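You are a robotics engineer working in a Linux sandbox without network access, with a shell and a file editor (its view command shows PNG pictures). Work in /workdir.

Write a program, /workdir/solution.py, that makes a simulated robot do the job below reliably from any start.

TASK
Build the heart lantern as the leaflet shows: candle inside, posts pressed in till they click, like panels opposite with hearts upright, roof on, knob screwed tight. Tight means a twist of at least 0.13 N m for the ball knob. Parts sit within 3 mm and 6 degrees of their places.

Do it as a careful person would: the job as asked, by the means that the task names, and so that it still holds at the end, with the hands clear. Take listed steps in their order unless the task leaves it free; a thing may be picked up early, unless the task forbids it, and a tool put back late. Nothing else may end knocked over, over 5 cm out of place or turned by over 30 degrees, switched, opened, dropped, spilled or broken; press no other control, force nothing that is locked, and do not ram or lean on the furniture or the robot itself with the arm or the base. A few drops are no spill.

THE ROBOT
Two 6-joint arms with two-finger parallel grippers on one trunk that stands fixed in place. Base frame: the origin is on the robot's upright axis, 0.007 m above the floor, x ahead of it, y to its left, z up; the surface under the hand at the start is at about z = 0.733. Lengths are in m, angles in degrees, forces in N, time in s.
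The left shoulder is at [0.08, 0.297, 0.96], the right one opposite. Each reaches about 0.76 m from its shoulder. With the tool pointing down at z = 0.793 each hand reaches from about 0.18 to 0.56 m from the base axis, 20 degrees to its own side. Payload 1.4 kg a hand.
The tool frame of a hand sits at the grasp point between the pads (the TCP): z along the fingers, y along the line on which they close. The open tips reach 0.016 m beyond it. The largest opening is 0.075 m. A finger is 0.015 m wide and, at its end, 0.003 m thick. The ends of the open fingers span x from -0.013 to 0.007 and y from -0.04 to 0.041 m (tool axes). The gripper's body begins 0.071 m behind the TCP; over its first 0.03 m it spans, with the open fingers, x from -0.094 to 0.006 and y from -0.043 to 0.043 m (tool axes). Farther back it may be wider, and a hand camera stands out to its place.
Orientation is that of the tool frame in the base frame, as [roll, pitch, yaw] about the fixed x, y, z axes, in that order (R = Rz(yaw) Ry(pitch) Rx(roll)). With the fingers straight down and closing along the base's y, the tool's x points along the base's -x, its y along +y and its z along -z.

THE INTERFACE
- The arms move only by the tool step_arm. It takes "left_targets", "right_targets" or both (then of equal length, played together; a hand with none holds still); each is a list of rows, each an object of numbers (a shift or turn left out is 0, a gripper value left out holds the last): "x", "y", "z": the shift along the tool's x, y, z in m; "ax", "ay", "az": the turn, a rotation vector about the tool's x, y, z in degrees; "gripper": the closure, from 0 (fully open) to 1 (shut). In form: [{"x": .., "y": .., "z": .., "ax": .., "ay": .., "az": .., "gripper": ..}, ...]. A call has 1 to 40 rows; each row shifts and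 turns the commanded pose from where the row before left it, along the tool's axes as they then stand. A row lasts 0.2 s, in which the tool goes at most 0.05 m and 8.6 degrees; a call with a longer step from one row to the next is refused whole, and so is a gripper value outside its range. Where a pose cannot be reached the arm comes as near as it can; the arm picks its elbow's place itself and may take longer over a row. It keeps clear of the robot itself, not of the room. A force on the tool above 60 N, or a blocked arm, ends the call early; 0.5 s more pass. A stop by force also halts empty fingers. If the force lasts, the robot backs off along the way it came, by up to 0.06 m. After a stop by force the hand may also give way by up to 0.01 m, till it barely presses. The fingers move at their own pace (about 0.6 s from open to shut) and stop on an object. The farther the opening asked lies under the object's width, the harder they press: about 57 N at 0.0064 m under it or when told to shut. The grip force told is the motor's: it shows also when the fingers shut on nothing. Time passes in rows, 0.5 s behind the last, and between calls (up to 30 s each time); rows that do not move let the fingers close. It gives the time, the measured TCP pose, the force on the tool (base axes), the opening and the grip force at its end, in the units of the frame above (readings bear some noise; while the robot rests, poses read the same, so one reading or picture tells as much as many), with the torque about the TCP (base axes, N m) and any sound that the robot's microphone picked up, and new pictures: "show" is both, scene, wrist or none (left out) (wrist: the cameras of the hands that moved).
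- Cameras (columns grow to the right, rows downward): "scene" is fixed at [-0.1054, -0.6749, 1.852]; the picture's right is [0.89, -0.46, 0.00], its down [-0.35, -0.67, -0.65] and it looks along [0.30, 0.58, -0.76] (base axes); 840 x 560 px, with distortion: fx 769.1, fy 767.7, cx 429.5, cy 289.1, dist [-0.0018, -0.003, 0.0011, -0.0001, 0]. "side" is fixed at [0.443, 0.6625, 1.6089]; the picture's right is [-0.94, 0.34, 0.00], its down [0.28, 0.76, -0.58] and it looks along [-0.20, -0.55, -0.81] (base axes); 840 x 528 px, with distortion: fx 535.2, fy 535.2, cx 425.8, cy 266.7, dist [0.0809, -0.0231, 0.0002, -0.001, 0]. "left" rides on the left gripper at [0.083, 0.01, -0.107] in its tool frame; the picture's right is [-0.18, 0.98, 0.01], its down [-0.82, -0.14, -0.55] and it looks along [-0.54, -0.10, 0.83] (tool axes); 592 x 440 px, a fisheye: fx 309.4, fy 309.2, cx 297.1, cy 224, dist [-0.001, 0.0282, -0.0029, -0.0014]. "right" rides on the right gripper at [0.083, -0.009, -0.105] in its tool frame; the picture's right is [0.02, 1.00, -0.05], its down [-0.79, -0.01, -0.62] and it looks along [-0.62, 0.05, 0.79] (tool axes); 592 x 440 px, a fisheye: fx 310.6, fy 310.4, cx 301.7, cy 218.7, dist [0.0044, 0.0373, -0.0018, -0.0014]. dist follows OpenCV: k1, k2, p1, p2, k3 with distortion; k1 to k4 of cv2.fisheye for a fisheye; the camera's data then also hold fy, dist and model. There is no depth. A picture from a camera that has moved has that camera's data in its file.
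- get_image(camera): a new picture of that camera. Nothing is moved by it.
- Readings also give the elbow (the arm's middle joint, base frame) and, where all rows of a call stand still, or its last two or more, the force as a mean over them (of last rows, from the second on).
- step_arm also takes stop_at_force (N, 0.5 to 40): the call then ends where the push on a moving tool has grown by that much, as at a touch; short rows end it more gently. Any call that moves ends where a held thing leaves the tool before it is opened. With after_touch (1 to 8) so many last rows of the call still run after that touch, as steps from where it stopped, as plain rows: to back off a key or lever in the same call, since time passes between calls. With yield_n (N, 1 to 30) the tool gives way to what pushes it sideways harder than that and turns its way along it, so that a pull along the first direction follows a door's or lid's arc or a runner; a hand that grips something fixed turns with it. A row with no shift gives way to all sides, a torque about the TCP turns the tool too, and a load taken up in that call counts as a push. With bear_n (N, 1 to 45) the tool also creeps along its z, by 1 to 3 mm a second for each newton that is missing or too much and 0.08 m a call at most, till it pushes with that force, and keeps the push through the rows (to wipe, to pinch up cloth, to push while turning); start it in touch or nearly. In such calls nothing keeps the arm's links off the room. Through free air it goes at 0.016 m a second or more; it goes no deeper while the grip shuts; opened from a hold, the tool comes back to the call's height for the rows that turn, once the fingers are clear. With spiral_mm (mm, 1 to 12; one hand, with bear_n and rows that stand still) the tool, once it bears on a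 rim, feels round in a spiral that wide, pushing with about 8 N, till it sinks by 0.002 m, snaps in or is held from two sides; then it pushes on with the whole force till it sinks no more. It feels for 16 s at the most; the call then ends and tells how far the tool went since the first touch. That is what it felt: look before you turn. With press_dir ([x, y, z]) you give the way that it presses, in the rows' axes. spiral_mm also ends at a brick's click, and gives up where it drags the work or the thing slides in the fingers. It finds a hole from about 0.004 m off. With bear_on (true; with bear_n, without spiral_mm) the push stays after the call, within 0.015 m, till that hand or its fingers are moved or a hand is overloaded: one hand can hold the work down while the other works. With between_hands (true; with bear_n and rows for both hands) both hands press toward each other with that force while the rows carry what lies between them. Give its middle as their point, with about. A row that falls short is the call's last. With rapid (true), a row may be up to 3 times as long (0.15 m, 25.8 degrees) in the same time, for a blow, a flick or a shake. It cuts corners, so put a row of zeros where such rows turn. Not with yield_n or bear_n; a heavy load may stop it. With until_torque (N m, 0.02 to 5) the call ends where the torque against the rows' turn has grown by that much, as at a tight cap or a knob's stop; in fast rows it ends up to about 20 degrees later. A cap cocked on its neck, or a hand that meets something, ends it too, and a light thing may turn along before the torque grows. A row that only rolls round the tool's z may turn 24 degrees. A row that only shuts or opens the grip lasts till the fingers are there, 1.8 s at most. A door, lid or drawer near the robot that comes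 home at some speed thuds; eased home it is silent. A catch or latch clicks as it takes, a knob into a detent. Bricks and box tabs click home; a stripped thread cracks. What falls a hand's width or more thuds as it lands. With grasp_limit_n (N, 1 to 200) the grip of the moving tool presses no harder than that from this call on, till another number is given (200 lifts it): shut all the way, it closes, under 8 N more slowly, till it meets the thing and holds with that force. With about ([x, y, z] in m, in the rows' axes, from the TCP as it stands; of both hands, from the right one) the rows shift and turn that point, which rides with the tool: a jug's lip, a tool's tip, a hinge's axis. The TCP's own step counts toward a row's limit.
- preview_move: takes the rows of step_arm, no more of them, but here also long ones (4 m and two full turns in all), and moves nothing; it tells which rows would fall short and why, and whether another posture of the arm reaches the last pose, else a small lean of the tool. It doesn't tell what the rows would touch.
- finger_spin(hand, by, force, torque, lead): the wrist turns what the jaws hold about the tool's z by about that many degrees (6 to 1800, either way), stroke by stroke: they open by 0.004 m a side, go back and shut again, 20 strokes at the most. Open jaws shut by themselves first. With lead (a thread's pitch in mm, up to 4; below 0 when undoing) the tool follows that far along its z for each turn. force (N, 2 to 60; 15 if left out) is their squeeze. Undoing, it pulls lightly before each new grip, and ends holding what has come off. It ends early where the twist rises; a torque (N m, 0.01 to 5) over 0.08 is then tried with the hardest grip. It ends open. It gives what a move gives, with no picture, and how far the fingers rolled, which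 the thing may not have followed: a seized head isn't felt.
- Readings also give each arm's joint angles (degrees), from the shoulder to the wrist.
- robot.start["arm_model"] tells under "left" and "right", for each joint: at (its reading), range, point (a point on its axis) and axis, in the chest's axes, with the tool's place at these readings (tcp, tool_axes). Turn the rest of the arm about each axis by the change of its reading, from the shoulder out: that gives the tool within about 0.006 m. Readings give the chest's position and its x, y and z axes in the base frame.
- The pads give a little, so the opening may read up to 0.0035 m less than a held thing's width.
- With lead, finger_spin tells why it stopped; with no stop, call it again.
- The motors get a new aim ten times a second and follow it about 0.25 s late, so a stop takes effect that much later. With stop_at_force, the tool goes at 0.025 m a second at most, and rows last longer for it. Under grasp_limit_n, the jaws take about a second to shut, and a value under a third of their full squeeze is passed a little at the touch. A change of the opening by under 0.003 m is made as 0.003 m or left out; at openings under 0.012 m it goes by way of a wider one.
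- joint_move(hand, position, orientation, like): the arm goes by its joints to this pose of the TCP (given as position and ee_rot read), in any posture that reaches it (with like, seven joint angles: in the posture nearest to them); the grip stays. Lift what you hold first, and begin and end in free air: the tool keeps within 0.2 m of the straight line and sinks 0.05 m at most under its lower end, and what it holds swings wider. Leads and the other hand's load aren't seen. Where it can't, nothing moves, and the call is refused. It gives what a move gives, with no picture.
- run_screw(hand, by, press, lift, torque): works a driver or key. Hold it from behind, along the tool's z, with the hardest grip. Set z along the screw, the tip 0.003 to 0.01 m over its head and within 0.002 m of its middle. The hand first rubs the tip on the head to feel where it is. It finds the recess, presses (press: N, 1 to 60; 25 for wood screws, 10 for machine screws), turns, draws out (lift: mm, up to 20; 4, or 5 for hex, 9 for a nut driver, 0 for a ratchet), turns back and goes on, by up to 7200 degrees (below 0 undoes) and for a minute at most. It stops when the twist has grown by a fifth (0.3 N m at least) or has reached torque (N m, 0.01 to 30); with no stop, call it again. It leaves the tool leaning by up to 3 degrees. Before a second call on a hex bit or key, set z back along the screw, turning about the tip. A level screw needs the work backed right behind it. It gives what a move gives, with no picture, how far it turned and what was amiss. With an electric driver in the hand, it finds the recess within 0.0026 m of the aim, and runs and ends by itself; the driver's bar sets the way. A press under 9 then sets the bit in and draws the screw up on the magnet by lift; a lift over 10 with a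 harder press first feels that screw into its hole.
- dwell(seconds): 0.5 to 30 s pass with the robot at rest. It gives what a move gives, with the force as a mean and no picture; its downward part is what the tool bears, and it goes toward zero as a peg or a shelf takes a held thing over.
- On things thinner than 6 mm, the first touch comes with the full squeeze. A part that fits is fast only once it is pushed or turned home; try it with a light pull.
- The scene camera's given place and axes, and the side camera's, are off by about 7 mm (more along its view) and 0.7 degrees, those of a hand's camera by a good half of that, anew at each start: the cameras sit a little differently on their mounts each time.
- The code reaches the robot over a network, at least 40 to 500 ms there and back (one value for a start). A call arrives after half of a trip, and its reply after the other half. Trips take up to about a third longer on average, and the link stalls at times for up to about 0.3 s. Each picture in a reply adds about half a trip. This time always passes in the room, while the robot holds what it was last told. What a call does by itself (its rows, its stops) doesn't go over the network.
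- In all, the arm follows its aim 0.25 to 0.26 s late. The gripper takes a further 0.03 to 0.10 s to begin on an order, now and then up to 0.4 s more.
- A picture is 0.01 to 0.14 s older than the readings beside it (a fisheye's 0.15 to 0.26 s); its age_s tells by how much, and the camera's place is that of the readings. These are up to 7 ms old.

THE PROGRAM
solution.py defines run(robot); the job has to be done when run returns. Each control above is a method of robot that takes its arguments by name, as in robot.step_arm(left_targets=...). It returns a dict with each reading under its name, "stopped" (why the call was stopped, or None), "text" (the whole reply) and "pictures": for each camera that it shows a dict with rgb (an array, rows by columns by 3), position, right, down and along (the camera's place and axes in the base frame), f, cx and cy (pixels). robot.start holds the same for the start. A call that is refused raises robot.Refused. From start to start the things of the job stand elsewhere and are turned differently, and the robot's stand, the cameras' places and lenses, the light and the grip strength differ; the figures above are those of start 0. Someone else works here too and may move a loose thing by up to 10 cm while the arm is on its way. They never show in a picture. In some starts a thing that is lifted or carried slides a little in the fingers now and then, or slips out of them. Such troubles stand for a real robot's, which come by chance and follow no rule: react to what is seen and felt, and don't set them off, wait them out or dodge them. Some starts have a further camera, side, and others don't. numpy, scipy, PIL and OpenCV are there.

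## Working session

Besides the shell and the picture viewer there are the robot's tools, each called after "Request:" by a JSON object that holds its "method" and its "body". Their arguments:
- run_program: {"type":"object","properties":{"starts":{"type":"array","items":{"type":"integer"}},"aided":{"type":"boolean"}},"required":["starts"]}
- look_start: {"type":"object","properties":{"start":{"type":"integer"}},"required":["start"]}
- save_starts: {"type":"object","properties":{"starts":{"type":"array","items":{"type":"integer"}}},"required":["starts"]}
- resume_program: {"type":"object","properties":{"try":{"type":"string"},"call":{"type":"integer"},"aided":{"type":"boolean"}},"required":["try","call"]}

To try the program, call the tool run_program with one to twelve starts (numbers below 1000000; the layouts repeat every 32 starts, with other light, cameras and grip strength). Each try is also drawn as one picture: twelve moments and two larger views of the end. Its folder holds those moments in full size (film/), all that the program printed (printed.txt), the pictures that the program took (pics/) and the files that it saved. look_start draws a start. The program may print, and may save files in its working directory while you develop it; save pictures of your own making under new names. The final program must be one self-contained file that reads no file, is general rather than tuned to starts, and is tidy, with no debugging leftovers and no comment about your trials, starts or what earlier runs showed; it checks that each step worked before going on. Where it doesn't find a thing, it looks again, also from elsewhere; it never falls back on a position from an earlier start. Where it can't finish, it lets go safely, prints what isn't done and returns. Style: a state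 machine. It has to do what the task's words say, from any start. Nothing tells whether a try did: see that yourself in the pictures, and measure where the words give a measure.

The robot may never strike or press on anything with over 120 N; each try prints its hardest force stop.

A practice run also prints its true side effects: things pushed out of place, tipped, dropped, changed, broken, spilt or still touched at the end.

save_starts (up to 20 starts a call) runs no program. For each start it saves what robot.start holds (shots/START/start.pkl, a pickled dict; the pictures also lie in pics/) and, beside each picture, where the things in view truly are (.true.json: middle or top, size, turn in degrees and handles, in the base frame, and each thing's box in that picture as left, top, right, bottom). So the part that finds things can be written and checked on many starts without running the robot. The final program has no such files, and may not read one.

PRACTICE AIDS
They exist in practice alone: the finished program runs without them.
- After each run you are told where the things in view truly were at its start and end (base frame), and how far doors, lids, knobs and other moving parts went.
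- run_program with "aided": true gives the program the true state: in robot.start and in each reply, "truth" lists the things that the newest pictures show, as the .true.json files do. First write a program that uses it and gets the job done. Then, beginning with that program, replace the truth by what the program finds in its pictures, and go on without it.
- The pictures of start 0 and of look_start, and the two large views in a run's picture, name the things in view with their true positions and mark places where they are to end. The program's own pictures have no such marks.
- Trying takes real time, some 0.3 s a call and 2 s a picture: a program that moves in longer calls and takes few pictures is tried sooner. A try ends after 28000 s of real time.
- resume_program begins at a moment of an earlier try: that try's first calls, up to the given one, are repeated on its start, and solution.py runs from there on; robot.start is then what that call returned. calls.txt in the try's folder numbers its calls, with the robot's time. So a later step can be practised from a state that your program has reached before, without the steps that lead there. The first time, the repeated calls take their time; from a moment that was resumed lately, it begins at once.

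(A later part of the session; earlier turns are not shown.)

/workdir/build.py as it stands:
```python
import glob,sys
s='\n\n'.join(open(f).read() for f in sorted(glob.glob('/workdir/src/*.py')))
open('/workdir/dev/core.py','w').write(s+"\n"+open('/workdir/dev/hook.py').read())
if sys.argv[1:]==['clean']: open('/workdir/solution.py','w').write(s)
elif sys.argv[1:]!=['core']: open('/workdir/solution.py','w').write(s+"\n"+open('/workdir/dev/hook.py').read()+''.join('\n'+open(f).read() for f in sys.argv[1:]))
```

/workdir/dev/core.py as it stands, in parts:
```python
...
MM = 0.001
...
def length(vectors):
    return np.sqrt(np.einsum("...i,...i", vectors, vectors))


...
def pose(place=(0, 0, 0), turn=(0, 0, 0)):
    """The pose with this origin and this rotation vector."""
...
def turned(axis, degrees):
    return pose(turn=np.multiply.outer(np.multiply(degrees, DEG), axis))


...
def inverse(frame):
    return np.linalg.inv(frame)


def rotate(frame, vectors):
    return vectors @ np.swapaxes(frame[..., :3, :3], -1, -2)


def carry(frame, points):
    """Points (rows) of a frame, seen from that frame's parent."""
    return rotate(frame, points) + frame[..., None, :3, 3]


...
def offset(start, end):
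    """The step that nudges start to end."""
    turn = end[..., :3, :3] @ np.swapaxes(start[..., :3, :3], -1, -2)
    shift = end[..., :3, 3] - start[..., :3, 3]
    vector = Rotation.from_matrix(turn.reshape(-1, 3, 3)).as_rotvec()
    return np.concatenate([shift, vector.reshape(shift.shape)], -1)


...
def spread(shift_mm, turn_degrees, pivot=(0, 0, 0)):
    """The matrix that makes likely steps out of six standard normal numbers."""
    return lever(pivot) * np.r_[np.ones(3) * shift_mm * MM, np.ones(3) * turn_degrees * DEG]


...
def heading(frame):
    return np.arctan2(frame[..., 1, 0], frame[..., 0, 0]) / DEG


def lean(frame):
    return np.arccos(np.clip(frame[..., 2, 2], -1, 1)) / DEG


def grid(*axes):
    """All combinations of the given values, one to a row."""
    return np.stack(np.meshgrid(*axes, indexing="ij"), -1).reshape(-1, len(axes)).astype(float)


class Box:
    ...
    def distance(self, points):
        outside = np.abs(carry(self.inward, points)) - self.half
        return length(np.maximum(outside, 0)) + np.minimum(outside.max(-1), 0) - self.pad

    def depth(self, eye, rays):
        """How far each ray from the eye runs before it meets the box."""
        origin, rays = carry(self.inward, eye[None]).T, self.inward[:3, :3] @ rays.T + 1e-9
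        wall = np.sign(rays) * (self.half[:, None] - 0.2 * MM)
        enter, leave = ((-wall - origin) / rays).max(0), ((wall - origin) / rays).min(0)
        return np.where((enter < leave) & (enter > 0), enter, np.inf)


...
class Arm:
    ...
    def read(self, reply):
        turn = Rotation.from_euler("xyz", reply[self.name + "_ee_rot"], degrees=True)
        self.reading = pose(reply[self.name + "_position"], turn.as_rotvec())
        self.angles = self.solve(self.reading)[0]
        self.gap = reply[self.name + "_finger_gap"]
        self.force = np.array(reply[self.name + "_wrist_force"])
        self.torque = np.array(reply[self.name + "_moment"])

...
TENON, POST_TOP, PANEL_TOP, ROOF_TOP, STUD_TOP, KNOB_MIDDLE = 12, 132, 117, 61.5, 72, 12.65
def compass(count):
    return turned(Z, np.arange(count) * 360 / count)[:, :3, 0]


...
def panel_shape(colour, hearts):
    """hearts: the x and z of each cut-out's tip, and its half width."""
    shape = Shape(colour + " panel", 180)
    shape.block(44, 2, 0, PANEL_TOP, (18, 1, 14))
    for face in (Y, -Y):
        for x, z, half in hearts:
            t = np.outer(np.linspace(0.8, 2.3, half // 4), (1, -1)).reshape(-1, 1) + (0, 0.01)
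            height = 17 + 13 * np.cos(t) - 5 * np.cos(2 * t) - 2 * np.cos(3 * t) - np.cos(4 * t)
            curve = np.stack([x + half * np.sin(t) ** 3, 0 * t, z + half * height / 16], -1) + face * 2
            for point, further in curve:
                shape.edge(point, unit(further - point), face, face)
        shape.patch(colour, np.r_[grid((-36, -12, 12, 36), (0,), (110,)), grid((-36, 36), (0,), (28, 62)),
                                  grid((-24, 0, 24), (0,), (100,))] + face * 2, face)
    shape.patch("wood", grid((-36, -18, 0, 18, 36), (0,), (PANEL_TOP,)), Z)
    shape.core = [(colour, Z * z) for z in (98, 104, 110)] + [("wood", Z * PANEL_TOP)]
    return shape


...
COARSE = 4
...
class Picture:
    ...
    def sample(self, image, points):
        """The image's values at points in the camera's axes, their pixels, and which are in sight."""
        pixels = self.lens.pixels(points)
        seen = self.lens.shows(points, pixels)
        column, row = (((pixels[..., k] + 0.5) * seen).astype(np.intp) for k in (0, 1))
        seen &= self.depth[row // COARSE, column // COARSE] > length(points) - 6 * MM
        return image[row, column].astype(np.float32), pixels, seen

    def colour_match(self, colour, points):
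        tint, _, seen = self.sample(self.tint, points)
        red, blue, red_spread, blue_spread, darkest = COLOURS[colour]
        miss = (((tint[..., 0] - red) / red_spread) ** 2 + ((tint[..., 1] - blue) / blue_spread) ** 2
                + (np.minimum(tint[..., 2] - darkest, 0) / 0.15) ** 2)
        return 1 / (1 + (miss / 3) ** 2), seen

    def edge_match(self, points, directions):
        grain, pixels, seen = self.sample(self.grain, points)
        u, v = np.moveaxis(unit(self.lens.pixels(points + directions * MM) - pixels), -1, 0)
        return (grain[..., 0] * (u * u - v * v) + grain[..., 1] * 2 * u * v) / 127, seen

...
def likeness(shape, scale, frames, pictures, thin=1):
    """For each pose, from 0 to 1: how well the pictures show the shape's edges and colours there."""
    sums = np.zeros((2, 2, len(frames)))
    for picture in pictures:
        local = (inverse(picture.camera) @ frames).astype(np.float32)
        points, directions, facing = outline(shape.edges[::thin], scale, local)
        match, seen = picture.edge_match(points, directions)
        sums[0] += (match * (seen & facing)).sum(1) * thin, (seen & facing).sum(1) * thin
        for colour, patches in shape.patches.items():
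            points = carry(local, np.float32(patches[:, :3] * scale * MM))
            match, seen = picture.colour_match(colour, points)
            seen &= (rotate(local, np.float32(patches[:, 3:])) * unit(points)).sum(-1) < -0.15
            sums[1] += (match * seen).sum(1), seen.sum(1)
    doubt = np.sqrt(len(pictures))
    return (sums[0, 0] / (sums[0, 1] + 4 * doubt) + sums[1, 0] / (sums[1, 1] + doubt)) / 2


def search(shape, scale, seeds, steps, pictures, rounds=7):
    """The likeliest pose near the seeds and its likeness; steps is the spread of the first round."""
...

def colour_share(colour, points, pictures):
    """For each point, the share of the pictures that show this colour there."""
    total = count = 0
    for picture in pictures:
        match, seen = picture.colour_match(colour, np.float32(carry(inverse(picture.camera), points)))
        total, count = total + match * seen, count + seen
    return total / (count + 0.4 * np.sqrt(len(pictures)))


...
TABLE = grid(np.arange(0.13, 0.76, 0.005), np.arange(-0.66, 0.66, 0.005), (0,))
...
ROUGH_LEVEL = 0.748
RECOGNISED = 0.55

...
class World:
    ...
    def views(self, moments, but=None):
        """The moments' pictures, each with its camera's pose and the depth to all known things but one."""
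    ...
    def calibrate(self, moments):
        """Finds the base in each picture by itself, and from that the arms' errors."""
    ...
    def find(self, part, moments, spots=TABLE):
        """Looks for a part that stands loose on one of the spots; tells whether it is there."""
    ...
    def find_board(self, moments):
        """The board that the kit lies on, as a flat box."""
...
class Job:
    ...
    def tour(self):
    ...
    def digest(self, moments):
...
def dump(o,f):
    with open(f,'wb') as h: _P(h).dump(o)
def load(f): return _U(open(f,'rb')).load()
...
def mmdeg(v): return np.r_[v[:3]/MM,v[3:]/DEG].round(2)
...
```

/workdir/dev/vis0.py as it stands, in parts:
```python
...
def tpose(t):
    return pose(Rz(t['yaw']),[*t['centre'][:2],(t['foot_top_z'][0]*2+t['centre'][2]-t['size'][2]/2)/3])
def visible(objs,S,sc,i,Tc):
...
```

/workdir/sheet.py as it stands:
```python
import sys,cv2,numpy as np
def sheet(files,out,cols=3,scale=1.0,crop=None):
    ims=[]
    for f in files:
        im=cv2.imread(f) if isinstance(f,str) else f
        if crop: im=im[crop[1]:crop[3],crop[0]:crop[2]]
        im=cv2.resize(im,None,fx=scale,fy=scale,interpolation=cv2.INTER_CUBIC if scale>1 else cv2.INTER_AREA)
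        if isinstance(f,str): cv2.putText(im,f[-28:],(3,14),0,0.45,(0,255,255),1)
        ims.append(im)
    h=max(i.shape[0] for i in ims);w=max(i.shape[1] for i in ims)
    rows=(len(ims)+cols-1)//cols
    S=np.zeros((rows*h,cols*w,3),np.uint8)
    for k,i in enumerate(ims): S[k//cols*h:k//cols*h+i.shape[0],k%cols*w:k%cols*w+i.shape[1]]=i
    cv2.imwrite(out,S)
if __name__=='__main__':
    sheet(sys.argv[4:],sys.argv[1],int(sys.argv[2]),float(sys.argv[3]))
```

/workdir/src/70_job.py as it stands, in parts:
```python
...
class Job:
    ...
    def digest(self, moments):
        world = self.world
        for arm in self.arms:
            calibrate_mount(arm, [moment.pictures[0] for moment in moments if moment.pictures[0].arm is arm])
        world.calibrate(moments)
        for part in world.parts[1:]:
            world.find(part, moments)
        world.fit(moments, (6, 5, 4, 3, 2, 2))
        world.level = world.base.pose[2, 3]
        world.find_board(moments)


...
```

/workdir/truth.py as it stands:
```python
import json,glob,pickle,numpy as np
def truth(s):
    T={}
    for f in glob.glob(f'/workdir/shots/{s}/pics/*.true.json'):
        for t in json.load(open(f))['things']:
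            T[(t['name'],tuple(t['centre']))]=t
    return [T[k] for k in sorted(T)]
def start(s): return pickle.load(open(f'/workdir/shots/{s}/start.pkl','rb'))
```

Request:
{"method": "run_program", "body": {"starts": [0,6,7,9,29,31]}}

```text
start 0: the program ran to its end; ended at 98 s after 48 calls; force stops 0; side effects: none; picture: runs/010_start0/film.png
truly, at the start (base frame, m): lantern base middle [0.402, 0.194, 0.758], turned 76.0 degrees; flameless candle middle [0.28, 0.068, 0.785], turned 42.0 degrees; lantern panel middle [0.319, 0.303, 0.811], turned 0.0 degrees; lantern panel middle [0.305, 0.376, 0.811], turned 0.0 degrees; lantern panel middle [0.305, 0.491, 0.811], turned 180.0 degrees; lantern panel middle [0.308, 0.412, 0.811], turned -1.0 degrees; lantern roof middle [0.366, -0.203, 0.779], turned -76.0 degrees; lantern post middle [0.508, -0.159, 0.82], turned -81.0 degrees; lantern post middle [0.505, -0.096, 0.82], turned 99.0 degrees; lantern post middle [0.502, -0.033, 0.82], turned -174.0 degrees; lantern post middle [0.498, 0.03, 0.82], turned -87.0 degrees; ball knob middle [0.181, 0.248, 0.756], turned 86.0 degrees; lantern project board middle [0.338, 0.171, 0.737], turned -78.0 degrees; panel rack middle [0.305, 0.405, 0.756], turned 90.0 degrees; lantern leaflet middle [0.667, 0.228, 0.865], turned -90.0 degrees; post rack middle [0.503, -0.064, 0.752], turned 93.0 degrees
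truly, at the end (base frame, m): lantern base middle [0.402, 0.194, 0.758], turned 76.0 degrees; flameless candle middle [0.28, 0.068, 0.785], turned 42.0 degrees; lantern panel middle [0.319, 0.303, 0.811], turned 0.0 degrees; lantern panel middle [0.305, 0.376, 0.811], turned 0.0 degrees; lantern panel middle [0.305, 0.491, 0.811], turned 180.0 degrees; lantern panel middle [0.308, 0.412, 0.811], turned -1.0 degrees; lantern roof middle [0.366, -0.203, 0.779], turned -76.0 degrees; lantern post middle [0.508, -0.159, 0.82], turned -81.0 degrees; lantern post middle [0.505, -0.096, 0.82], turned 99.0 degrees; lantern post middle [0.502, -0.033, 0.82], turned -174.0 degrees; lantern post middle [0.498, 0.03, 0.82], turned -87.0 degrees; ball knob middle [0.181, 0.248, 0.756], turned 86.0 degrees; panel rack middle [0.305, 0.405, 0.756], turned 90.0 degrees; lantern project board middle [0.338, 0.171, 0.737], turned -78.0 degrees; post rack middle [0.503, -0.064, 0.752], turned 93.0 degrees; lantern leaflet middle [0.667, 0.228, 0.865], turned -90.0 degrees

start 6: the program ran to its end; ended at 91 s after 48 calls; force stops 0; side effects: none; picture: runs/010_start6/film.png
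truly, at the start (base frame, m): lantern base middle [0.347, 0.104, 0.759], turned 171.0 degrees; flameless candle middle [0.544, 0.16, 0.784], turned -68.0 degrees; lantern panel middle [0.404, 0.237, 0.808], turned -58.0 degrees; lantern panel middle [0.449, 0.265, 0.808], turned -58.0 degrees; lantern panel middle [0.539, 0.322, 0.808], turned -58.0 degrees; lantern panel middle [0.499, 0.284, 0.808], turned -58.0 degrees; lantern roof middle [0.36, -0.288, 0.779], turned 43.0 degrees; lantern post middle [0.516, -0.107, 0.816], turned 179.0 degrees; lantern post middle [0.516, -0.165, 0.816], turned -94.0 degrees; lantern post middle [0.516, -0.223, 0.816], turned -97.0 degrees; lantern post middle [0.515, -0.281, 0.816], turned 173.0 degrees; ball knob middle [0.671, -0.233, 0.75], turned 110.0 degrees; lantern project board middle [0.421, 0.061, 0.739], turned -91.0 degrees; panel rack middle [0.471, 0.279, 0.757], turned 32.0 degrees; pink t-shirt middle [0.455, -0.741, 0.763], its own corners (two of the hem, then the upper outer ends) [[0.392, -0.722, 0.737], [0.42, -0.81, 0.737], [0.45, -0.837, 0.736], [0.412, -0.659, 0.736]], the middle of its top edge [0.554, -0.763, 0.737], 20% lying open; post rack middle [0.516, -0.194, 0.754], turned -90.0 degrees
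truly, at the end (base frame, m): lantern base middle [0.347, 0.104, 0.759], turned 171.0 degrees; flameless candle middle [0.544, 0.16, 0.784], turned -68.0 degrees; lantern panel middle [0.404, 0.237, 0.808], turned -58.0 degrees; lantern panel middle [0.449, 0.265, 0.808], turned -58.0 degrees; lantern panel middle [0.539, 0.322, 0.808], turned -58.0 degrees; lantern panel middle [0.499, 0.284, 0.808], turned -58.0 degrees; lantern roof middle [0.36, -0.288, 0.779], turned 43.0 degrees; lantern post middle [0.516, -0.107, 0.816], turned 179.0 degrees; lantern post middle [0.516, -0.165, 0.816], turned -94.0 degrees; lantern post middle [0.516, -0.223, 0.816], turned -97.0 degrees; lantern post middle [0.515, -0.281, 0.816], turned 173.0 degrees; ball knob middle [0.671, -0.233, 0.75], turned 110.0 degrees; panel rack middle [0.471, 0.279, 0.757], turned 32.0 degrees; post rack middle [0.516, -0.194, 0.754], turned -90.0 degrees; lantern project board middle [0.421, 0.061, 0.739], turned -91.0 degrees

start 7: the program ran to its end; ended at 84 s after 48 calls; force stops 0; side effects: none; picture: runs/010_start7/film.png
truly, at the start (base frame, m): lantern base middle [0.339, 0.129, 0.756], turned -18.0 degrees; flameless candle middle [0.185, 0.147, 0.782], turned 19.0 degrees; lantern panel middle [0.317, 0.464, 0.809], turned -168.0 degrees; lantern panel middle [0.317, 0.423, 0.809], turned -169.0 degrees; lantern panel middle [0.354, 0.297, 0.809], turned -168.0 degrees; lantern panel middle [0.341, 0.324, 0.809], turned -157.0 degrees; lantern roof middle [0.378, -0.172, 0.777], turned -102.0 degrees; lantern post middle [0.53, -0.18, 0.817], turned -77.0 degrees; lantern post middle [0.515, -0.12, 0.817], turned 13.0 degrees; lantern post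 middle [0.501, -0.059, 0.817], turned -173.0 degrees; lantern post middle [0.487, 0.002, 0.817], turned -173.0 degrees; ball knob middle [0.232, 0.027, 0.754], turned 123.0 degrees; panel rack middle [0.336, 0.38, 0.754], turned -78.0 degrees; lantern project board middle [0.343, 0.13, 0.736], turned -80.0 degrees; post rack middle [0.508, -0.089, 0.751], turned 103.0 degrees; lantern leaflet middle [0.674, 0.221, 0.856], turned -80.0 degrees
truly, at the end (base frame, m): lantern base middle [0.339, 0.129, 0.756], turned -18.0 degrees; flameless candle middle [0.185, 0.147, 0.782], turned 19.0 degrees; lantern panel middle [0.317, 0.464, 0.809], turned -168.0 degrees; lantern panel middle [0.317, 0.423, 0.809], turned -169.0 degrees; lantern panel middle [0.354, 0.297, 0.809], turned -168.0 degrees; lantern panel middle [0.341, 0.324, 0.809], turned -157.0 degrees; lantern roof middle [0.378, -0.172, 0.777], turned -102.0 degrees; lantern post middle [0.53, -0.18, 0.817], turned -77.0 degrees; lantern post middle [0.515, -0.12, 0.817], turned 13.0 degrees; lantern post middle [0.501, -0.059, 0.817], turned -173.0 degrees; lantern post middle [0.487, 0.002, 0.817], turned -173.0 degrees; ball knob middle [0.232, 0.027, 0.754], turned 123.0 degrees; panel rack middle [0.336, 0.38, 0.754], turned -78.0 degrees; lantern project board middle [0.343, 0.13, 0.736], turned -80.0 degrees; post rack middle [0.508, -0.089, 0.751], turned 103.0 degrees; lantern leaflet middle [0.674, 0.221, 0.856], turned -80.0 degrees

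start 9: the program ran to its end; ended at 93 s after 48 calls; force stops 0; side effects: none; picture: runs/010_start9/film.png
truly, at the start (base frame, m): lantern base middle [0.575, 0.067, 0.762], turned 161.0 degrees; flameless candle middle [0.479, 0.157, 0.786], turned 4.0 degrees; lantern panel middle [0.546, 0.352, 0.811], turned 153.0 degrees; lantern panel middle [0.518, 0.221, 0.811], turned -14.0 degrees; lantern panel middle [0.523, 0.25, 0.811], turned 154.0 degrees; lantern panel middle [0.539, 0.308, 0.811], turned -11.0 degrees; lantern roof middle [0.32, -0.173, 0.781], turned -139.0 degrees; lantern post middle [0.478, -0.097, 0.819], turned -84.0 degrees; lantern post middle [0.491, -0.154, 0.819], turned -167.0 degrees; lantern post middle [0.503, -0.211, 0.819], turned 18.0 degrees; lantern post middle [0.515, -0.268, 0.819], turned -82.0 degrees; ball knob middle [0.397, 0.121, 0.76], turned 152.0 degrees; pink t-shirt middle [0.309, -0.772, 0.766], its own corners (two of the hem, then the upper outer ends) [[0.252, -0.739, 0.74], [0.259, -0.83, 0.74], [0.282, -0.864, 0.739], [0.286, -0.681, 0.739]], the middle of its top edge [0.401, -0.816, 0.74], 20% lying open; panel rack middle [0.538, 0.298, 0.76], turned 76.0 degrees
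truly, at the end (base frame, m): lantern base middle [0.575, 0.067, 0.762], turned 161.0 degrees; flameless candle middle [0.479, 0.157, 0.786], turned 4.0 degrees; lantern panel middle [0.546, 0.352, 0.811], turned 153.0 degrees; lantern panel middle [0.518, 0.221, 0.811], turned -14.0 degrees; lantern panel middle [0.523, 0.25, 0.811], turned 154.0 degrees; lantern panel middle [0.539, 0.308, 0.811], turned -11.0 degrees; lantern roof middle [0.32, -0.173, 0.781], turned -139.0 degrees; lantern post middle [0.478, -0.097, 0.819], turned -84.0 degrees; lantern post middle [0.491, -0.154, 0.819], turned -167.0 degrees; lantern post middle [0.503, -0.211, 0.819], turned 18.0 degrees; lantern post middle [0.515, -0.268, 0.819], turned -82.0 degrees; ball knob middle [0.397, 0.121, 0.76], turned 152.0 degrees; post rack middle [0.497, -0.183, 0.757], turned -78.0 degrees; panel rack middle [0.538, 0.298, 0.76], turned 76.0 degrees; lantern project board middle [0.47, 0.069, 0.742], turned -103.0 degrees

start 29: the program ran to its end; ended at 96 s after 48 calls; force stops 0; side effects: none; picture: runs/010_start29/film.png
truly, at the start (base frame, m): lantern base middle [0.392, -0.084, 0.772], turned -85.0 degrees; flameless candle middle [0.562, -0.034, 0.799], turned -7.0 degrees; lantern panel middle [0.523, 0.072, 0.826], turned 7.0 degrees; lantern panel middle [0.519, 0.104, 0.826], turned -1.0 degrees; lantern panel middle [0.502, 0.244, 0.826], turned 7.0 degrees; lantern panel middle [0.509, 0.187, 0.826], turned 7.0 degrees; lantern roof middle [0.315, -0.459, 0.793], turned -167.0 degrees; lantern post middle [0.502, -0.216, 0.835], turned 84.0 degrees; lantern post middle [0.496, -0.278, 0.835], turned 85.0 degrees; lantern post middle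 [0.491, -0.341, 0.835], turned 85.0 degrees; lantern post middle [0.486, -0.404, 0.835], turned 92.0 degrees; ball knob middle [0.398, -0.188, 0.771], turned -10.0 degrees; post rack middle [0.494, -0.31, 0.767], turned -95.0 degrees; lantern project board middle [0.435, -0.075, 0.752], turned -100.0 degrees; panel rack middle [0.513, 0.158, 0.771], turned 97.0 degrees
truly, at the end (base frame, m): lantern base middle [0.392, -0.084, 0.772], turned -85.0 degrees; flameless candle middle [0.562, -0.034, 0.799], turned -7.0 degrees; lantern panel middle [0.523, 0.072, 0.826], turned 7.0 degrees; lantern panel middle [0.519, 0.104, 0.826], turned -1.0 degrees; lantern panel middle [0.502, 0.244, 0.826], turned 7.0 degrees; lantern panel middle [0.509, 0.187, 0.826], turned 7.0 degrees; lantern roof middle [0.315, -0.459, 0.793], turned -167.0 degrees; lantern post middle [0.502, -0.216, 0.835], turned 84.0 degrees; lantern post middle [0.496, -0.278, 0.835], turned 85.0 degrees; lantern post middle [0.491, -0.341, 0.835], turned 85.0 degrees; lantern post middle [0.486, -0.404, 0.835], turned 92.0 degrees; ball knob middle [0.398, -0.188, 0.771], turned -10.0 degrees; post rack middle [0.494, -0.31, 0.767], turned -95.0 degrees; panel rack middle [0.513, 0.158, 0.771], turned 97.0 degrees; lantern project board middle [0.435, -0.075, 0.752], turned -100.0 degrees

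start 31: the program ran to its end; ended at 97 s after 48 calls; force stops 0; side effects: none; picture: runs/010_start31/film.png
truly, at the start (base frame, m): lantern base middle [0.434, -0.142, 0.755], turned 145.0 degrees; flameless candle middle [0.571, 0.239, 0.782], turned -118.0 degrees; lantern panel middle [0.618, 0.059, 0.808], turned 63.0 degrees; lantern panel middle [0.568, 0.085, 0.808], turned -117.0 degrees; lantern panel middle [0.466, 0.136, 0.808], turned 63.0 degrees; lantern panel middle [0.496, 0.11, 0.808], turned -113.0 degrees; lantern roof middle [0.317, -0.38, 0.777], turned -115.0 degrees; lantern post middle [0.437, -0.489, 0.817], turned -117.0 degrees; lantern post middle [0.465, -0.434, 0.817], turned -117.0 degrees; lantern post middle [0.493, -0.379, 0.817], turned 147.0 degrees; lantern post middle [0.52, -0.324, 0.817], turned -117.0 degrees; ball knob middle [0.416, -0.288, 0.754], turned -15.0 degrees; lantern project board middle [0.444, -0.132, 0.735], turned -103.0 degrees; post rack middle [0.479, -0.407, 0.75], turned 63.0 degrees; panel rack middle [0.542, 0.097, 0.754], turned -27.0 degrees
truly, at the end (base frame, m): lantern base middle [0.434, -0.142, 0.755], turned 145.0 degrees; flameless candle middle [0.571, 0.239, 0.782], turned -118.0 degrees; lantern panel middle [0.618, 0.059, 0.808], turned 63.0 degrees; lantern panel middle [0.568, 0.085, 0.808], turned -117.0 degrees; lantern panel middle [0.466, 0.136, 0.808], turned 63.0 degrees; lantern panel middle [0.496, 0.11, 0.808], turned -113.0 degrees; lantern roof middle [0.317, -0.38, 0.777], turned -115.0 degrees; lantern post middle [0.437, -0.489, 0.817], turned -117.0 degrees; lantern post middle [0.465, -0.434, 0.817], turned -117.0 degrees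; lantern post middle [0.493, -0.379, 0.817], turned 147.0 degrees; lantern post middle [0.52, -0.324, 0.817], turned -117.0 degrees; ball knob middle [0.416, -0.288, 0.754], turned -15.0 degrees; post rack middle [0.479, -0.407, 0.75], turned 63.0 degrees; lantern project board middle [0.444, -0.132, 0.735], turned -103.0 degrees; panel rack middle [0.542, 0.097, 0.754], turned -27.0 degrees
```

```bash
cd /workdir && export OMP_NUM_THREADS=1 OPENBLAS_NUM_THREADS=1 && cat > dev/cmp.py <<'E'
import sys; sys.path.insert(0,'/workdir/dev'); sys.path.insert(0,'/workdir')
from core import *
import core
from truth import truth,start
from sheet import sheet
def tname(t): 
    n=t['name']; return n if 'rack' in n else n.split()[-1]
def tpose(t): return pose([*t['centre'][:2],(t['foot_top_z'][0]*2+t['centre'][2]-t['size'][2]/2)/3])@turned(Z,t['yaw'])
def compare(w,tr):
    out=[]
    for p in w.parts:
        n=p.shape.name; k=n if 'rack' in n else n.split()[-1]; c=[tpose(t) for t in tr if tname(t)==k]
        sc=getattr(p,'score',1)
        if p.pose is None: out.append(f'{n} {sc:.2f} MISSING'); continue
        if not c: out.append(f'{n} {sc:.2f} ?'); continue
        T=min(c,key=lambda T:length(T[:3,3]-p.pose[:3,3])); d=(p.pose[:3,3]-T[:3,3])/MM; per=p.shape.period
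        if p is w.base: d0=d
        else: d=d-d0
        out.append(f"{n[:6]} {sc:.2f} ({d[0]:.0f},{d[1]:.0f},{d[2]:.0f}|{((heading(p.pose)-heading(T)+per/2)%per-per/2) if per else 0:.0f},{lean(p.pose):.1f})")
    return ' '.join(out).replace('-0,','0,').replace('-0|','0|')
E
cat > t14.py <<'E'
import sys; sys.path.insert(0,'/workdir/dev')
from cmp import *
for d in sys.argv[1:]:
    s=int(d.split('start')[1]); j=load(d+'/tour.pkl'); t=time.time(); m=[a.mount for a in j.arms]
    j.digest(j.moments); tr=truth(s)
    print(s,'t',round(time.time()-t),'scale',round(j.world.scale,3),round([t for t in tr if tname(t)=='panel rack'][0]['size'][0]/.2,3),[mmdeg(offset(a,b.mount))[:3] for a,b in zip(m,j.arms)],j.world.board.half*2); print('  ',compare(j.world,tr))
    dump(j,d+'/dig.pkl')
E
python3 t14.py runs/010_start{0,6,7} > /tmp/a & python3 t14.py runs/010_start{9,29,31}; wait; cat /tmp/a
```

```text
9 t 13 scale 0.968 0.97 [array([-0.01, -4.91,  1.01]), array([-3.59,  1.12, -2.21])] [0.78 0.33 0.  ]
   base 1.00 (5,-2,3|0,0.0) candle 0.83 (1,0,2|0,0.4) post 0.71 (0,0,1|-1,0.2) post 0.71 (-1,1,1|0,0.2) post 0.70 (-1,1,1|0,0.2) post 0.69 (-1,1,1|0,0.3) pink p 0.68 (1,-1,0|-1,0.2) grey p 0.61 (166,-356,-7|83,1.0) pink p 0.69 (0,0,1|0,0.3) grey p 0.61 (166,-359,-7|82,1.0) roof 0.83 (0,2,0|-1,0.1) knob 0.78 (0,1,0|0,0.0) post rack 0.86 ? panel  0.69 (1,0,-1|-1,0.1)
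29 t 12 scale 1.05 1.05 [array([ 1.59, -0.05,  2.24]), array([-0.7 , -4.01,  2.66])] [0.75 0.34 0.  ]
   base 1.00 (-1,-2,3|0,0.0) candle 0.67 (1,0,1|0,0.5) post 0.76 (-1,0,0|0,0.1) post 0.74 (0,-1,0|1,0.1) post 0.73 (0,0,0|-1,0.1) post 0.71 (0,0,0|-1,0.1) pink p 0.74 (1,1,-1|0,0.1) grey p 0.67 (1,0,-1|0,0.3) pink p 0.65 (1,1,-1|0,0.2) grey p 0.67 (1,0,-1|0,0.3) roof 0.74 (-1,4,6|0,4.6) knob 0.72 (-1,0,-1|0,0.0) post r 0.74 (-1,0,0|0,0.0) panel  0.71 (0,1,-1|0,0.2)
31 t 12 scale 1.03 1.03 [array([-2.41,  1.28, -4.32]), array([0.56, 0.33, 1.28])] [0.8  0.34 0.  ]
   base 1.00 (-3,1,2|0,0.0) candle 0.68 (0,0,1|0,0.4) post 0.74 (1,-1,0|0,0.2) post 0.68 (0,-1,0|0,0.2) post 0.73 (1,-1,0|1,0.1) post 0.66 (0,-1,0|0,0.1) pink p 0.78 (0,-1,0|0,0.2) grey p 0.66 (0,-1,0|0,0.2) pink p 0.73 (-1,0,0|0,0.3) grey p 0.64 (3,0,0|2,1.1) roof 0.81 (0,-1,0|0,0.2) knob 0.89 (0,0,-1|0,0.0) post r 0.83 (0,0,0|0,0.0) panel  0.80 (0,0,-1|0,0.1)
0 t 12 scale 1.054 1.05 [array([-5.52,  4.41,  4.33]), array([ 1.06,  1.19, -2.75])] [0.34 0.76 0.  ]
   base 1.00 (1,-2,-3|0,0.0) candle 0.73 (0,0,1|0,0.2) post 0.71 (0,0,0|1,0.2) post 0.69 (0,0,0|0,0.2) post 0.68 (0,-1,-1|6,0.2) post 0.69 (0,0,-1|1,0.2) pink panel 0.52 MISSING grey panel 0.50 MISSING pink panel 0.52 MISSING grey panel 0.50 MISSING roof 0.77 (-1,0,0|0,0.1) knob 0.79 (0,1,0|0,0.0) post r 0.81 (0,-1,0|0,0.0) panel rack 0.44 MISSING
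6 t 12 scale 0.968 0.965 [array([-1.74,  1.01, -4.33]), array([-2.  ,  3.09,  0.39])] [0.77 0.35 0.  ]
   base 1.00 (-7,1,3|0,0.0) candle 0.73 (1,1,1|0,0.3) post 0.74 (2,0,0|1,0.2) post 0.74 (1,0,0|0,0.1) post 0.73 (1,0,0|1,0.1) post 0.73 (1,0,0|-1,0.1) pink p 0.60 (-1,1,0|0,0.1) grey p 0.68 (-1,0,0|0,0.0) pink p 0.58 (1,0,0|1,0.5) grey p 0.65 (-1,1,0|0,0.7) roof 0.79 (2,0,0|1,0.1) knob 0.71 (2,1,6|0,0.0) post r 0.81 (1,0,0|0,0.1) panel  0.77 (0,1,-1|0,0.1)
7 t 12 scale 1.036 1.035 [array([5.78, 0.59, 1.39]), array([-2.1 ,  2.02,  1.91])] [0.35 0.75 0.  ]
   base 1.00 (-2,-2,3|0,0.0) candle 0.83 (1,1,2|0,0.4) post 0.70 (0,-2,0|-1,0.2) post 0.67 (0,-1,0|-1,0.2) post 0.67 (-1,-1,0|0,0.1) post 0.68 (-2,-2,1|1,0.1) pink p 0.67 (1,-1,0|0,0.3) grey panel 0.52 MISSING pink p 0.65 (2,0,0|0,0.2) grey panel 0.53 MISSING roof 0.79 (-1,-1,0|0,0.1) knob 0.89 (0,0,0|0,0.0) post r 0.80 (-1,-2,0|0,0.1) panel  0.64 (1,0,-1|0,0.1)
```

```bash
cd /workdir && export OMP_NUM_THREADS=1 OPENBLAS_NUM_THREADS=1 && cat > t15.py <<'E'
import sys; sys.path.insert(0,'/workdir/dev')
from cmp import *
rows=[]
for s in (0,9):
    j=load(f'runs/010_start{s}/dig.pkl'); w=j.world
    for p in w.parts[6:10]: p.pose=None
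    V=w.views(j.moments); T=grid(np.arange(.72,.17,-.0025),np.arange(.6,-.3,-.0025),(w.level+.008,)); sh=(len(np.unique(T[:,0])),-1)
    f=lambda c,z:colour_share(c,T+Z*z*MM*w.scale,V).reshape(sh)
    im=cv2.resize((np.dstack([f('grey',105),f('wood',117),f('pink',105)])*255).astype(np.uint8),(720,440))
    rows.append(np.hstack([im,V[0].rgb[:,:,::-1],V[1 if s==0 else 2].rgb[:,:,::-1]]))
cv2.imwrite('v/a.png',np.vstack(rows))
E
python3 t15.py
```

```text
(no output)
```

View /workdir/v/a.png

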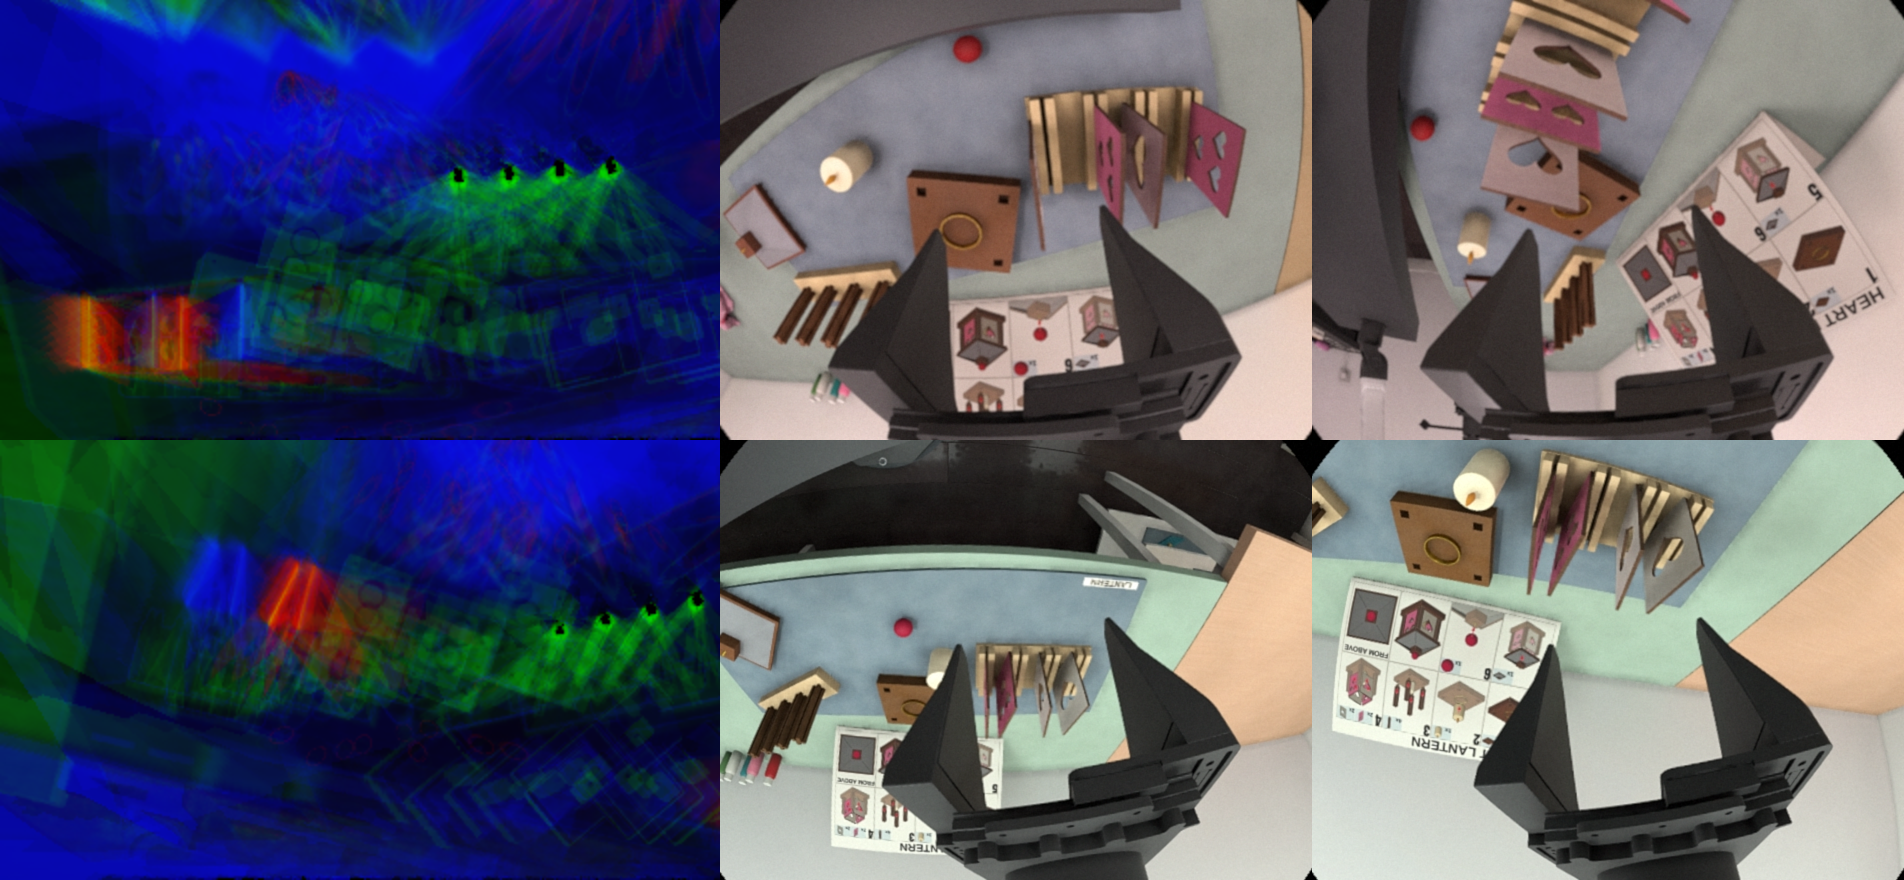

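```bash
cd /workdir && export OMP_NUM_THREADS=1 OPENBLAS_NUM_THREADS=1 && cat > dev/ed.py <<'E'
import glob
def sub(old,new,count=1):
    hits=[(f,open(f).read()) for f in glob.glob('/workdir/src/*.py')]; hits=[(f,s) for f,s in hits if old in s]
    n=sum(s.count(old) for f,s in hits)
    if n==0 or (count and n!=count): print('!! matches',n,':',old[:80]); return
    for f,s in hits: open(f,'w').write(s.replace(old,new))
def span(first,last,new):
    """replaces from first up to (not including) last; last=None: to end of file"""
    hits=[(f,open(f).read()) for f in glob.glob('/workdir/src/*.py')]; hits=[(f,s) for f,s in hits if first in s]
    if len(hits)!=1 or hits[0][1].count(first)!=1: print('!! span',first[:80]); return
    f,s=hits[0]; a=s.index(first); b=s.index(last,a+len(first)) if last else len(s); open(f,'w').write(s[:a]+new+s[b:])
E
PYTHONPATH=dev python3 - <<'E'
from ed import *
sub('''        """The image's values at points in the camera's axes, their pixels, and which are in sight."""''','''        """The image's values at points in the camera's axes, their pixels, and how well each is in sight."""''')
sub('''        seen &= self.depth[row // COARSE, column // COARSE] > length(points) - 6 * MM
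        return image[row, column].astype(np.float32), pixels, seen''','''        distance = length(points)
        seen &= self.depth[row // COARSE, column // COARSE] > distance - 6 * MM
        return image[row, column].astype(np.float32), pixels, seen * np.minimum(0.3 / distance, 1) ** 2''')
sub('''        sums[0] += (match * (seen & facing)).sum(1) * thin, (seen & facing).sum(1) * thin''','''        sums[0] += (match * seen * facing).sum(1) * thin, (seen * facing).sum(1) * thin''')
sub('''            seen &= (rotate(local''','''            seen *= (rotate(local''')
sub('''    doubt = np.sqrt(len(pictures))
    return (sums[0, 0] / (sums[0, 1] + 4 * doubt) + sums[1, 0] / (sums[1, 1] + doubt)) / 2''','''    doubt = np.sqrt(len(pictures)) / 2
    edges, colours = sums[0, 0] / (sums[0, 1] + 4 * doubt), sums[1, 0] / (sums[1, 1] + doubt)
    return (edges + 0.25) * (colours + 0.25) / 1.25 ** 2''')
span('def colour_share(',None,'''def evidence_at(feature, points, pictures):
    """For each point, the share of the pictures that show a colour there, or one level "edge"."""
    total = count = 0
    for picture in pictures:
        inward = inverse(picture.camera)
        local = np.float32(carry(inward, points))[:, None]
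        if feature == "edge":
            match, seen = picture.edge_match(local, np.float32(rotate(inward, compass(20)[:10])))
        else:
            match, seen = picture.colour_match(feature, local)
        total, count = total + match * seen, count + seen
    return (total / (count + 0.2 * np.sqrt(len(pictures)))).max(1)


def detect(shape, scale, spots, pictures, tilt=0.0):
    """The likeliest pose of a shape that stands on one of the spots, and its likeness."""
    shares = 1
    for count, (feature, point) in enumerate(shape.core, 1):
        shares = shares * (0.3 + evidence_at(feature, spots + point * scale * MM, pictures))
        keep = np.argsort(-shares)[:200 if count == len(shape.core) else 6000]
        spots, shares = spots[keep], shares[keep]
    seeds = (pose(spots)[:, None] @ turned(Z, np.arange(0, shape.period or 1, 10))).reshape(-1, 4, 4)
    return search(shape, scale, seeds, spread((3, 3, 2), (tilt, tilt, 4)), pictures)
''')
sub('colour_share(','evidence_at(')
sub('''[(colour, Z * z) for z in (98, 104, 110)] + [("wood", Z * PANEL_TOP)]''','''[("edge", Z * PANEL_TOP), (colour, Z * 106)]''')
sub("RECOGNISED = 0.55","RECOGNISED = 0.35")
sub('''            world.find(part, moments)
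''','''            world.find(part, moments, near) or world.find(part, moments)
''')
sub('''        world.find_board(moments)
''','')
sub('''        world.calibrate(moments)
''','''        world.calibrate(moments)
        world.find_board(moments)
        near = TABLE[world.board.distance(TABLE + Z * world.level) < 0.04]
''')
E
python3 build.py core; sed -i 's/,\[mmdeg.*$/); print("  ",compare(j.world,tr))/' t14.py;  python3 t14.py runs/010_start{0,6,7} > /tmp/a & python3 t14.py runs/010_start{9,29,31}; wait; cat /tmp/a
```

```text
9 t 13 scale 0.969 0.97
   base 1.00 (6,-2,3|0,0.0) candle 0.77 (1,0,2|0,0.4) post 0.60 (0,0,1|-1,0.1) post 0.62 (-2,0,1|0,0.2) post 0.60 (-2,1,1|-1,0.2) post 0.60 (-2,0,1|-1,0.1) pink p 0.58 (1,-1,0|-1,0.2) grey p 0.53 (2,0,0|0,0.5) pink p 0.59 (0,0,1|0,0.2) grey p 0.57 (1,-1,2|0,0.1) roof 0.79 (-1,2,0|-1,0.1) knob 0.67 (0,1,0|0,0.0) post rack 0.79 ? panel  0.68 (1,0,-1|-1,0.1)
29 t 13 scale 1.05 1.05
   base 1.00 (-2,-2,2|0,0.0) candle 0.57 (1,0,1|0,0.5) post 0.62 (0,-1,0|1,0.1) post 0.64 (-1,0,0|0,0.1) post 0.64 (0,0,0|-1,0.1) post 0.62 (-1,0,0|-1,0.1) pink p 0.66 (1,1,-1|0,0.1) grey p 0.61 (2,0,-1|0,0.3) pink p 0.58 (1,0,-1|0,0.2) grey p 0.55 (1,0,-1|0,0.3) roof 0.71 (-1,4,6|0,4.6) knob 0.58 (-1,0,-1|0,0.0) post r 0.62 (-1,0,0|0,0.0) panel  0.60 (0,1,-1|0,0.2)
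31 t 13 scale 1.03 1.03
   base 1.00 (-3,1,3|0,0.0) candle 0.58 (0,0,1|0,0.4) post 0.68 (0,-1,0|1,0.1) post 0.64 (0,-1,0|0,0.2) post 0.61 (-1,-1,0|0,0.2) post 0.62 (0,-1,0|0,0.1) pink p 0.69 (0,-1,0|0,0.2) grey p 0.55 (0,-1,0|0,0.2) pink p 0.63 (-1,0,0|0,0.3) grey p 0.50 (2,0,0|1,0.7) roof 0.78 (0,0,0|0,0.2) knob 0.84 (0,0,-1|0,0.0) post r 0.76 (0,0,0|0,0.0) panel  0.71 (0,0,-1|0,0.1)
0 t 13 scale 1.053 1.05
   base 1.00 (0,-2,1|0,0.0) candle 0.61 (0,0,1|0,0.2) post 0.61 (0,0,0|1,0.2) post 0.58 (0,0,0|-1,0.2) post 0.56 (0,0,0|0,0.2) post 0.56 (0,-1,-1|6,0.2) pink p 0.50 (-1,0,0|0,0.2) grey p 0.64 (-1,-1,-1|0,0.2) pink p 0.52 (-1,0,1|0,0.2) grey p 0.49 (-1,0,0|0,0.1) roof 0.70 (0,0,0|0,0.1) knob 0.73 (0,1,0|0,0.0) post r 0.72 (0,0,0|0,0.0) panel  0.63 (-1,0,-1|0,0.0)
6 t 14 scale 0.968 0.965
   base 1.00 (-7,2,3|0,0.0) candle 0.61 (1,1,1|0,0.3) post 0.62 (2,0,0|1,0.2) post 0.63 (1,0,0|1,0.1) post 0.63 (1,0,0|0,0.1) post 0.63 (1,0,0|0,0.1) pink p 0.51 (-1,1,0|0,0.1) grey p 0.58 (-1,0,0|0,0.1) pink p 0.49 (0,0,0|1,0.5) grey p 0.54 (-1,1,0|0,0.5) roof 0.72 (2,0,0|1,0.1) knob 0.55 (2,1,6|0,0.0) post r 0.75 (1,0,0|0,0.1) panel  0.66 (0,2,-1|0,0.1)
7 t 13 scale 1.035 1.035
   base 1.00 (-3,-2,5|0,0.0) candle 0.79 (1,1,2|0,0.5) post 0.58 (-1,-2,0|-1,0.1) post 0.58 (-2,-1,1|0,0.1) post 0.55 (-1,-1,0|-1,0.2) post 0.57 (-1,-1,0|0,0.1) pink p 0.62 (1,0,0|0,0.1) grey p 0.56 (0,-1,0|0,0.1) pink p 0.60 (1,-1,0|0,0.2) grey p 0.53 (1,-1,1|0,0.3) roof 0.73 (-1,-1,0|0,0.1) knob 0.83 (0,0,0|0,0.0) post r 0.70 (-1,-1,0|0,0.1) panel  0.61 (1,0,-1|0,0.1)
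```

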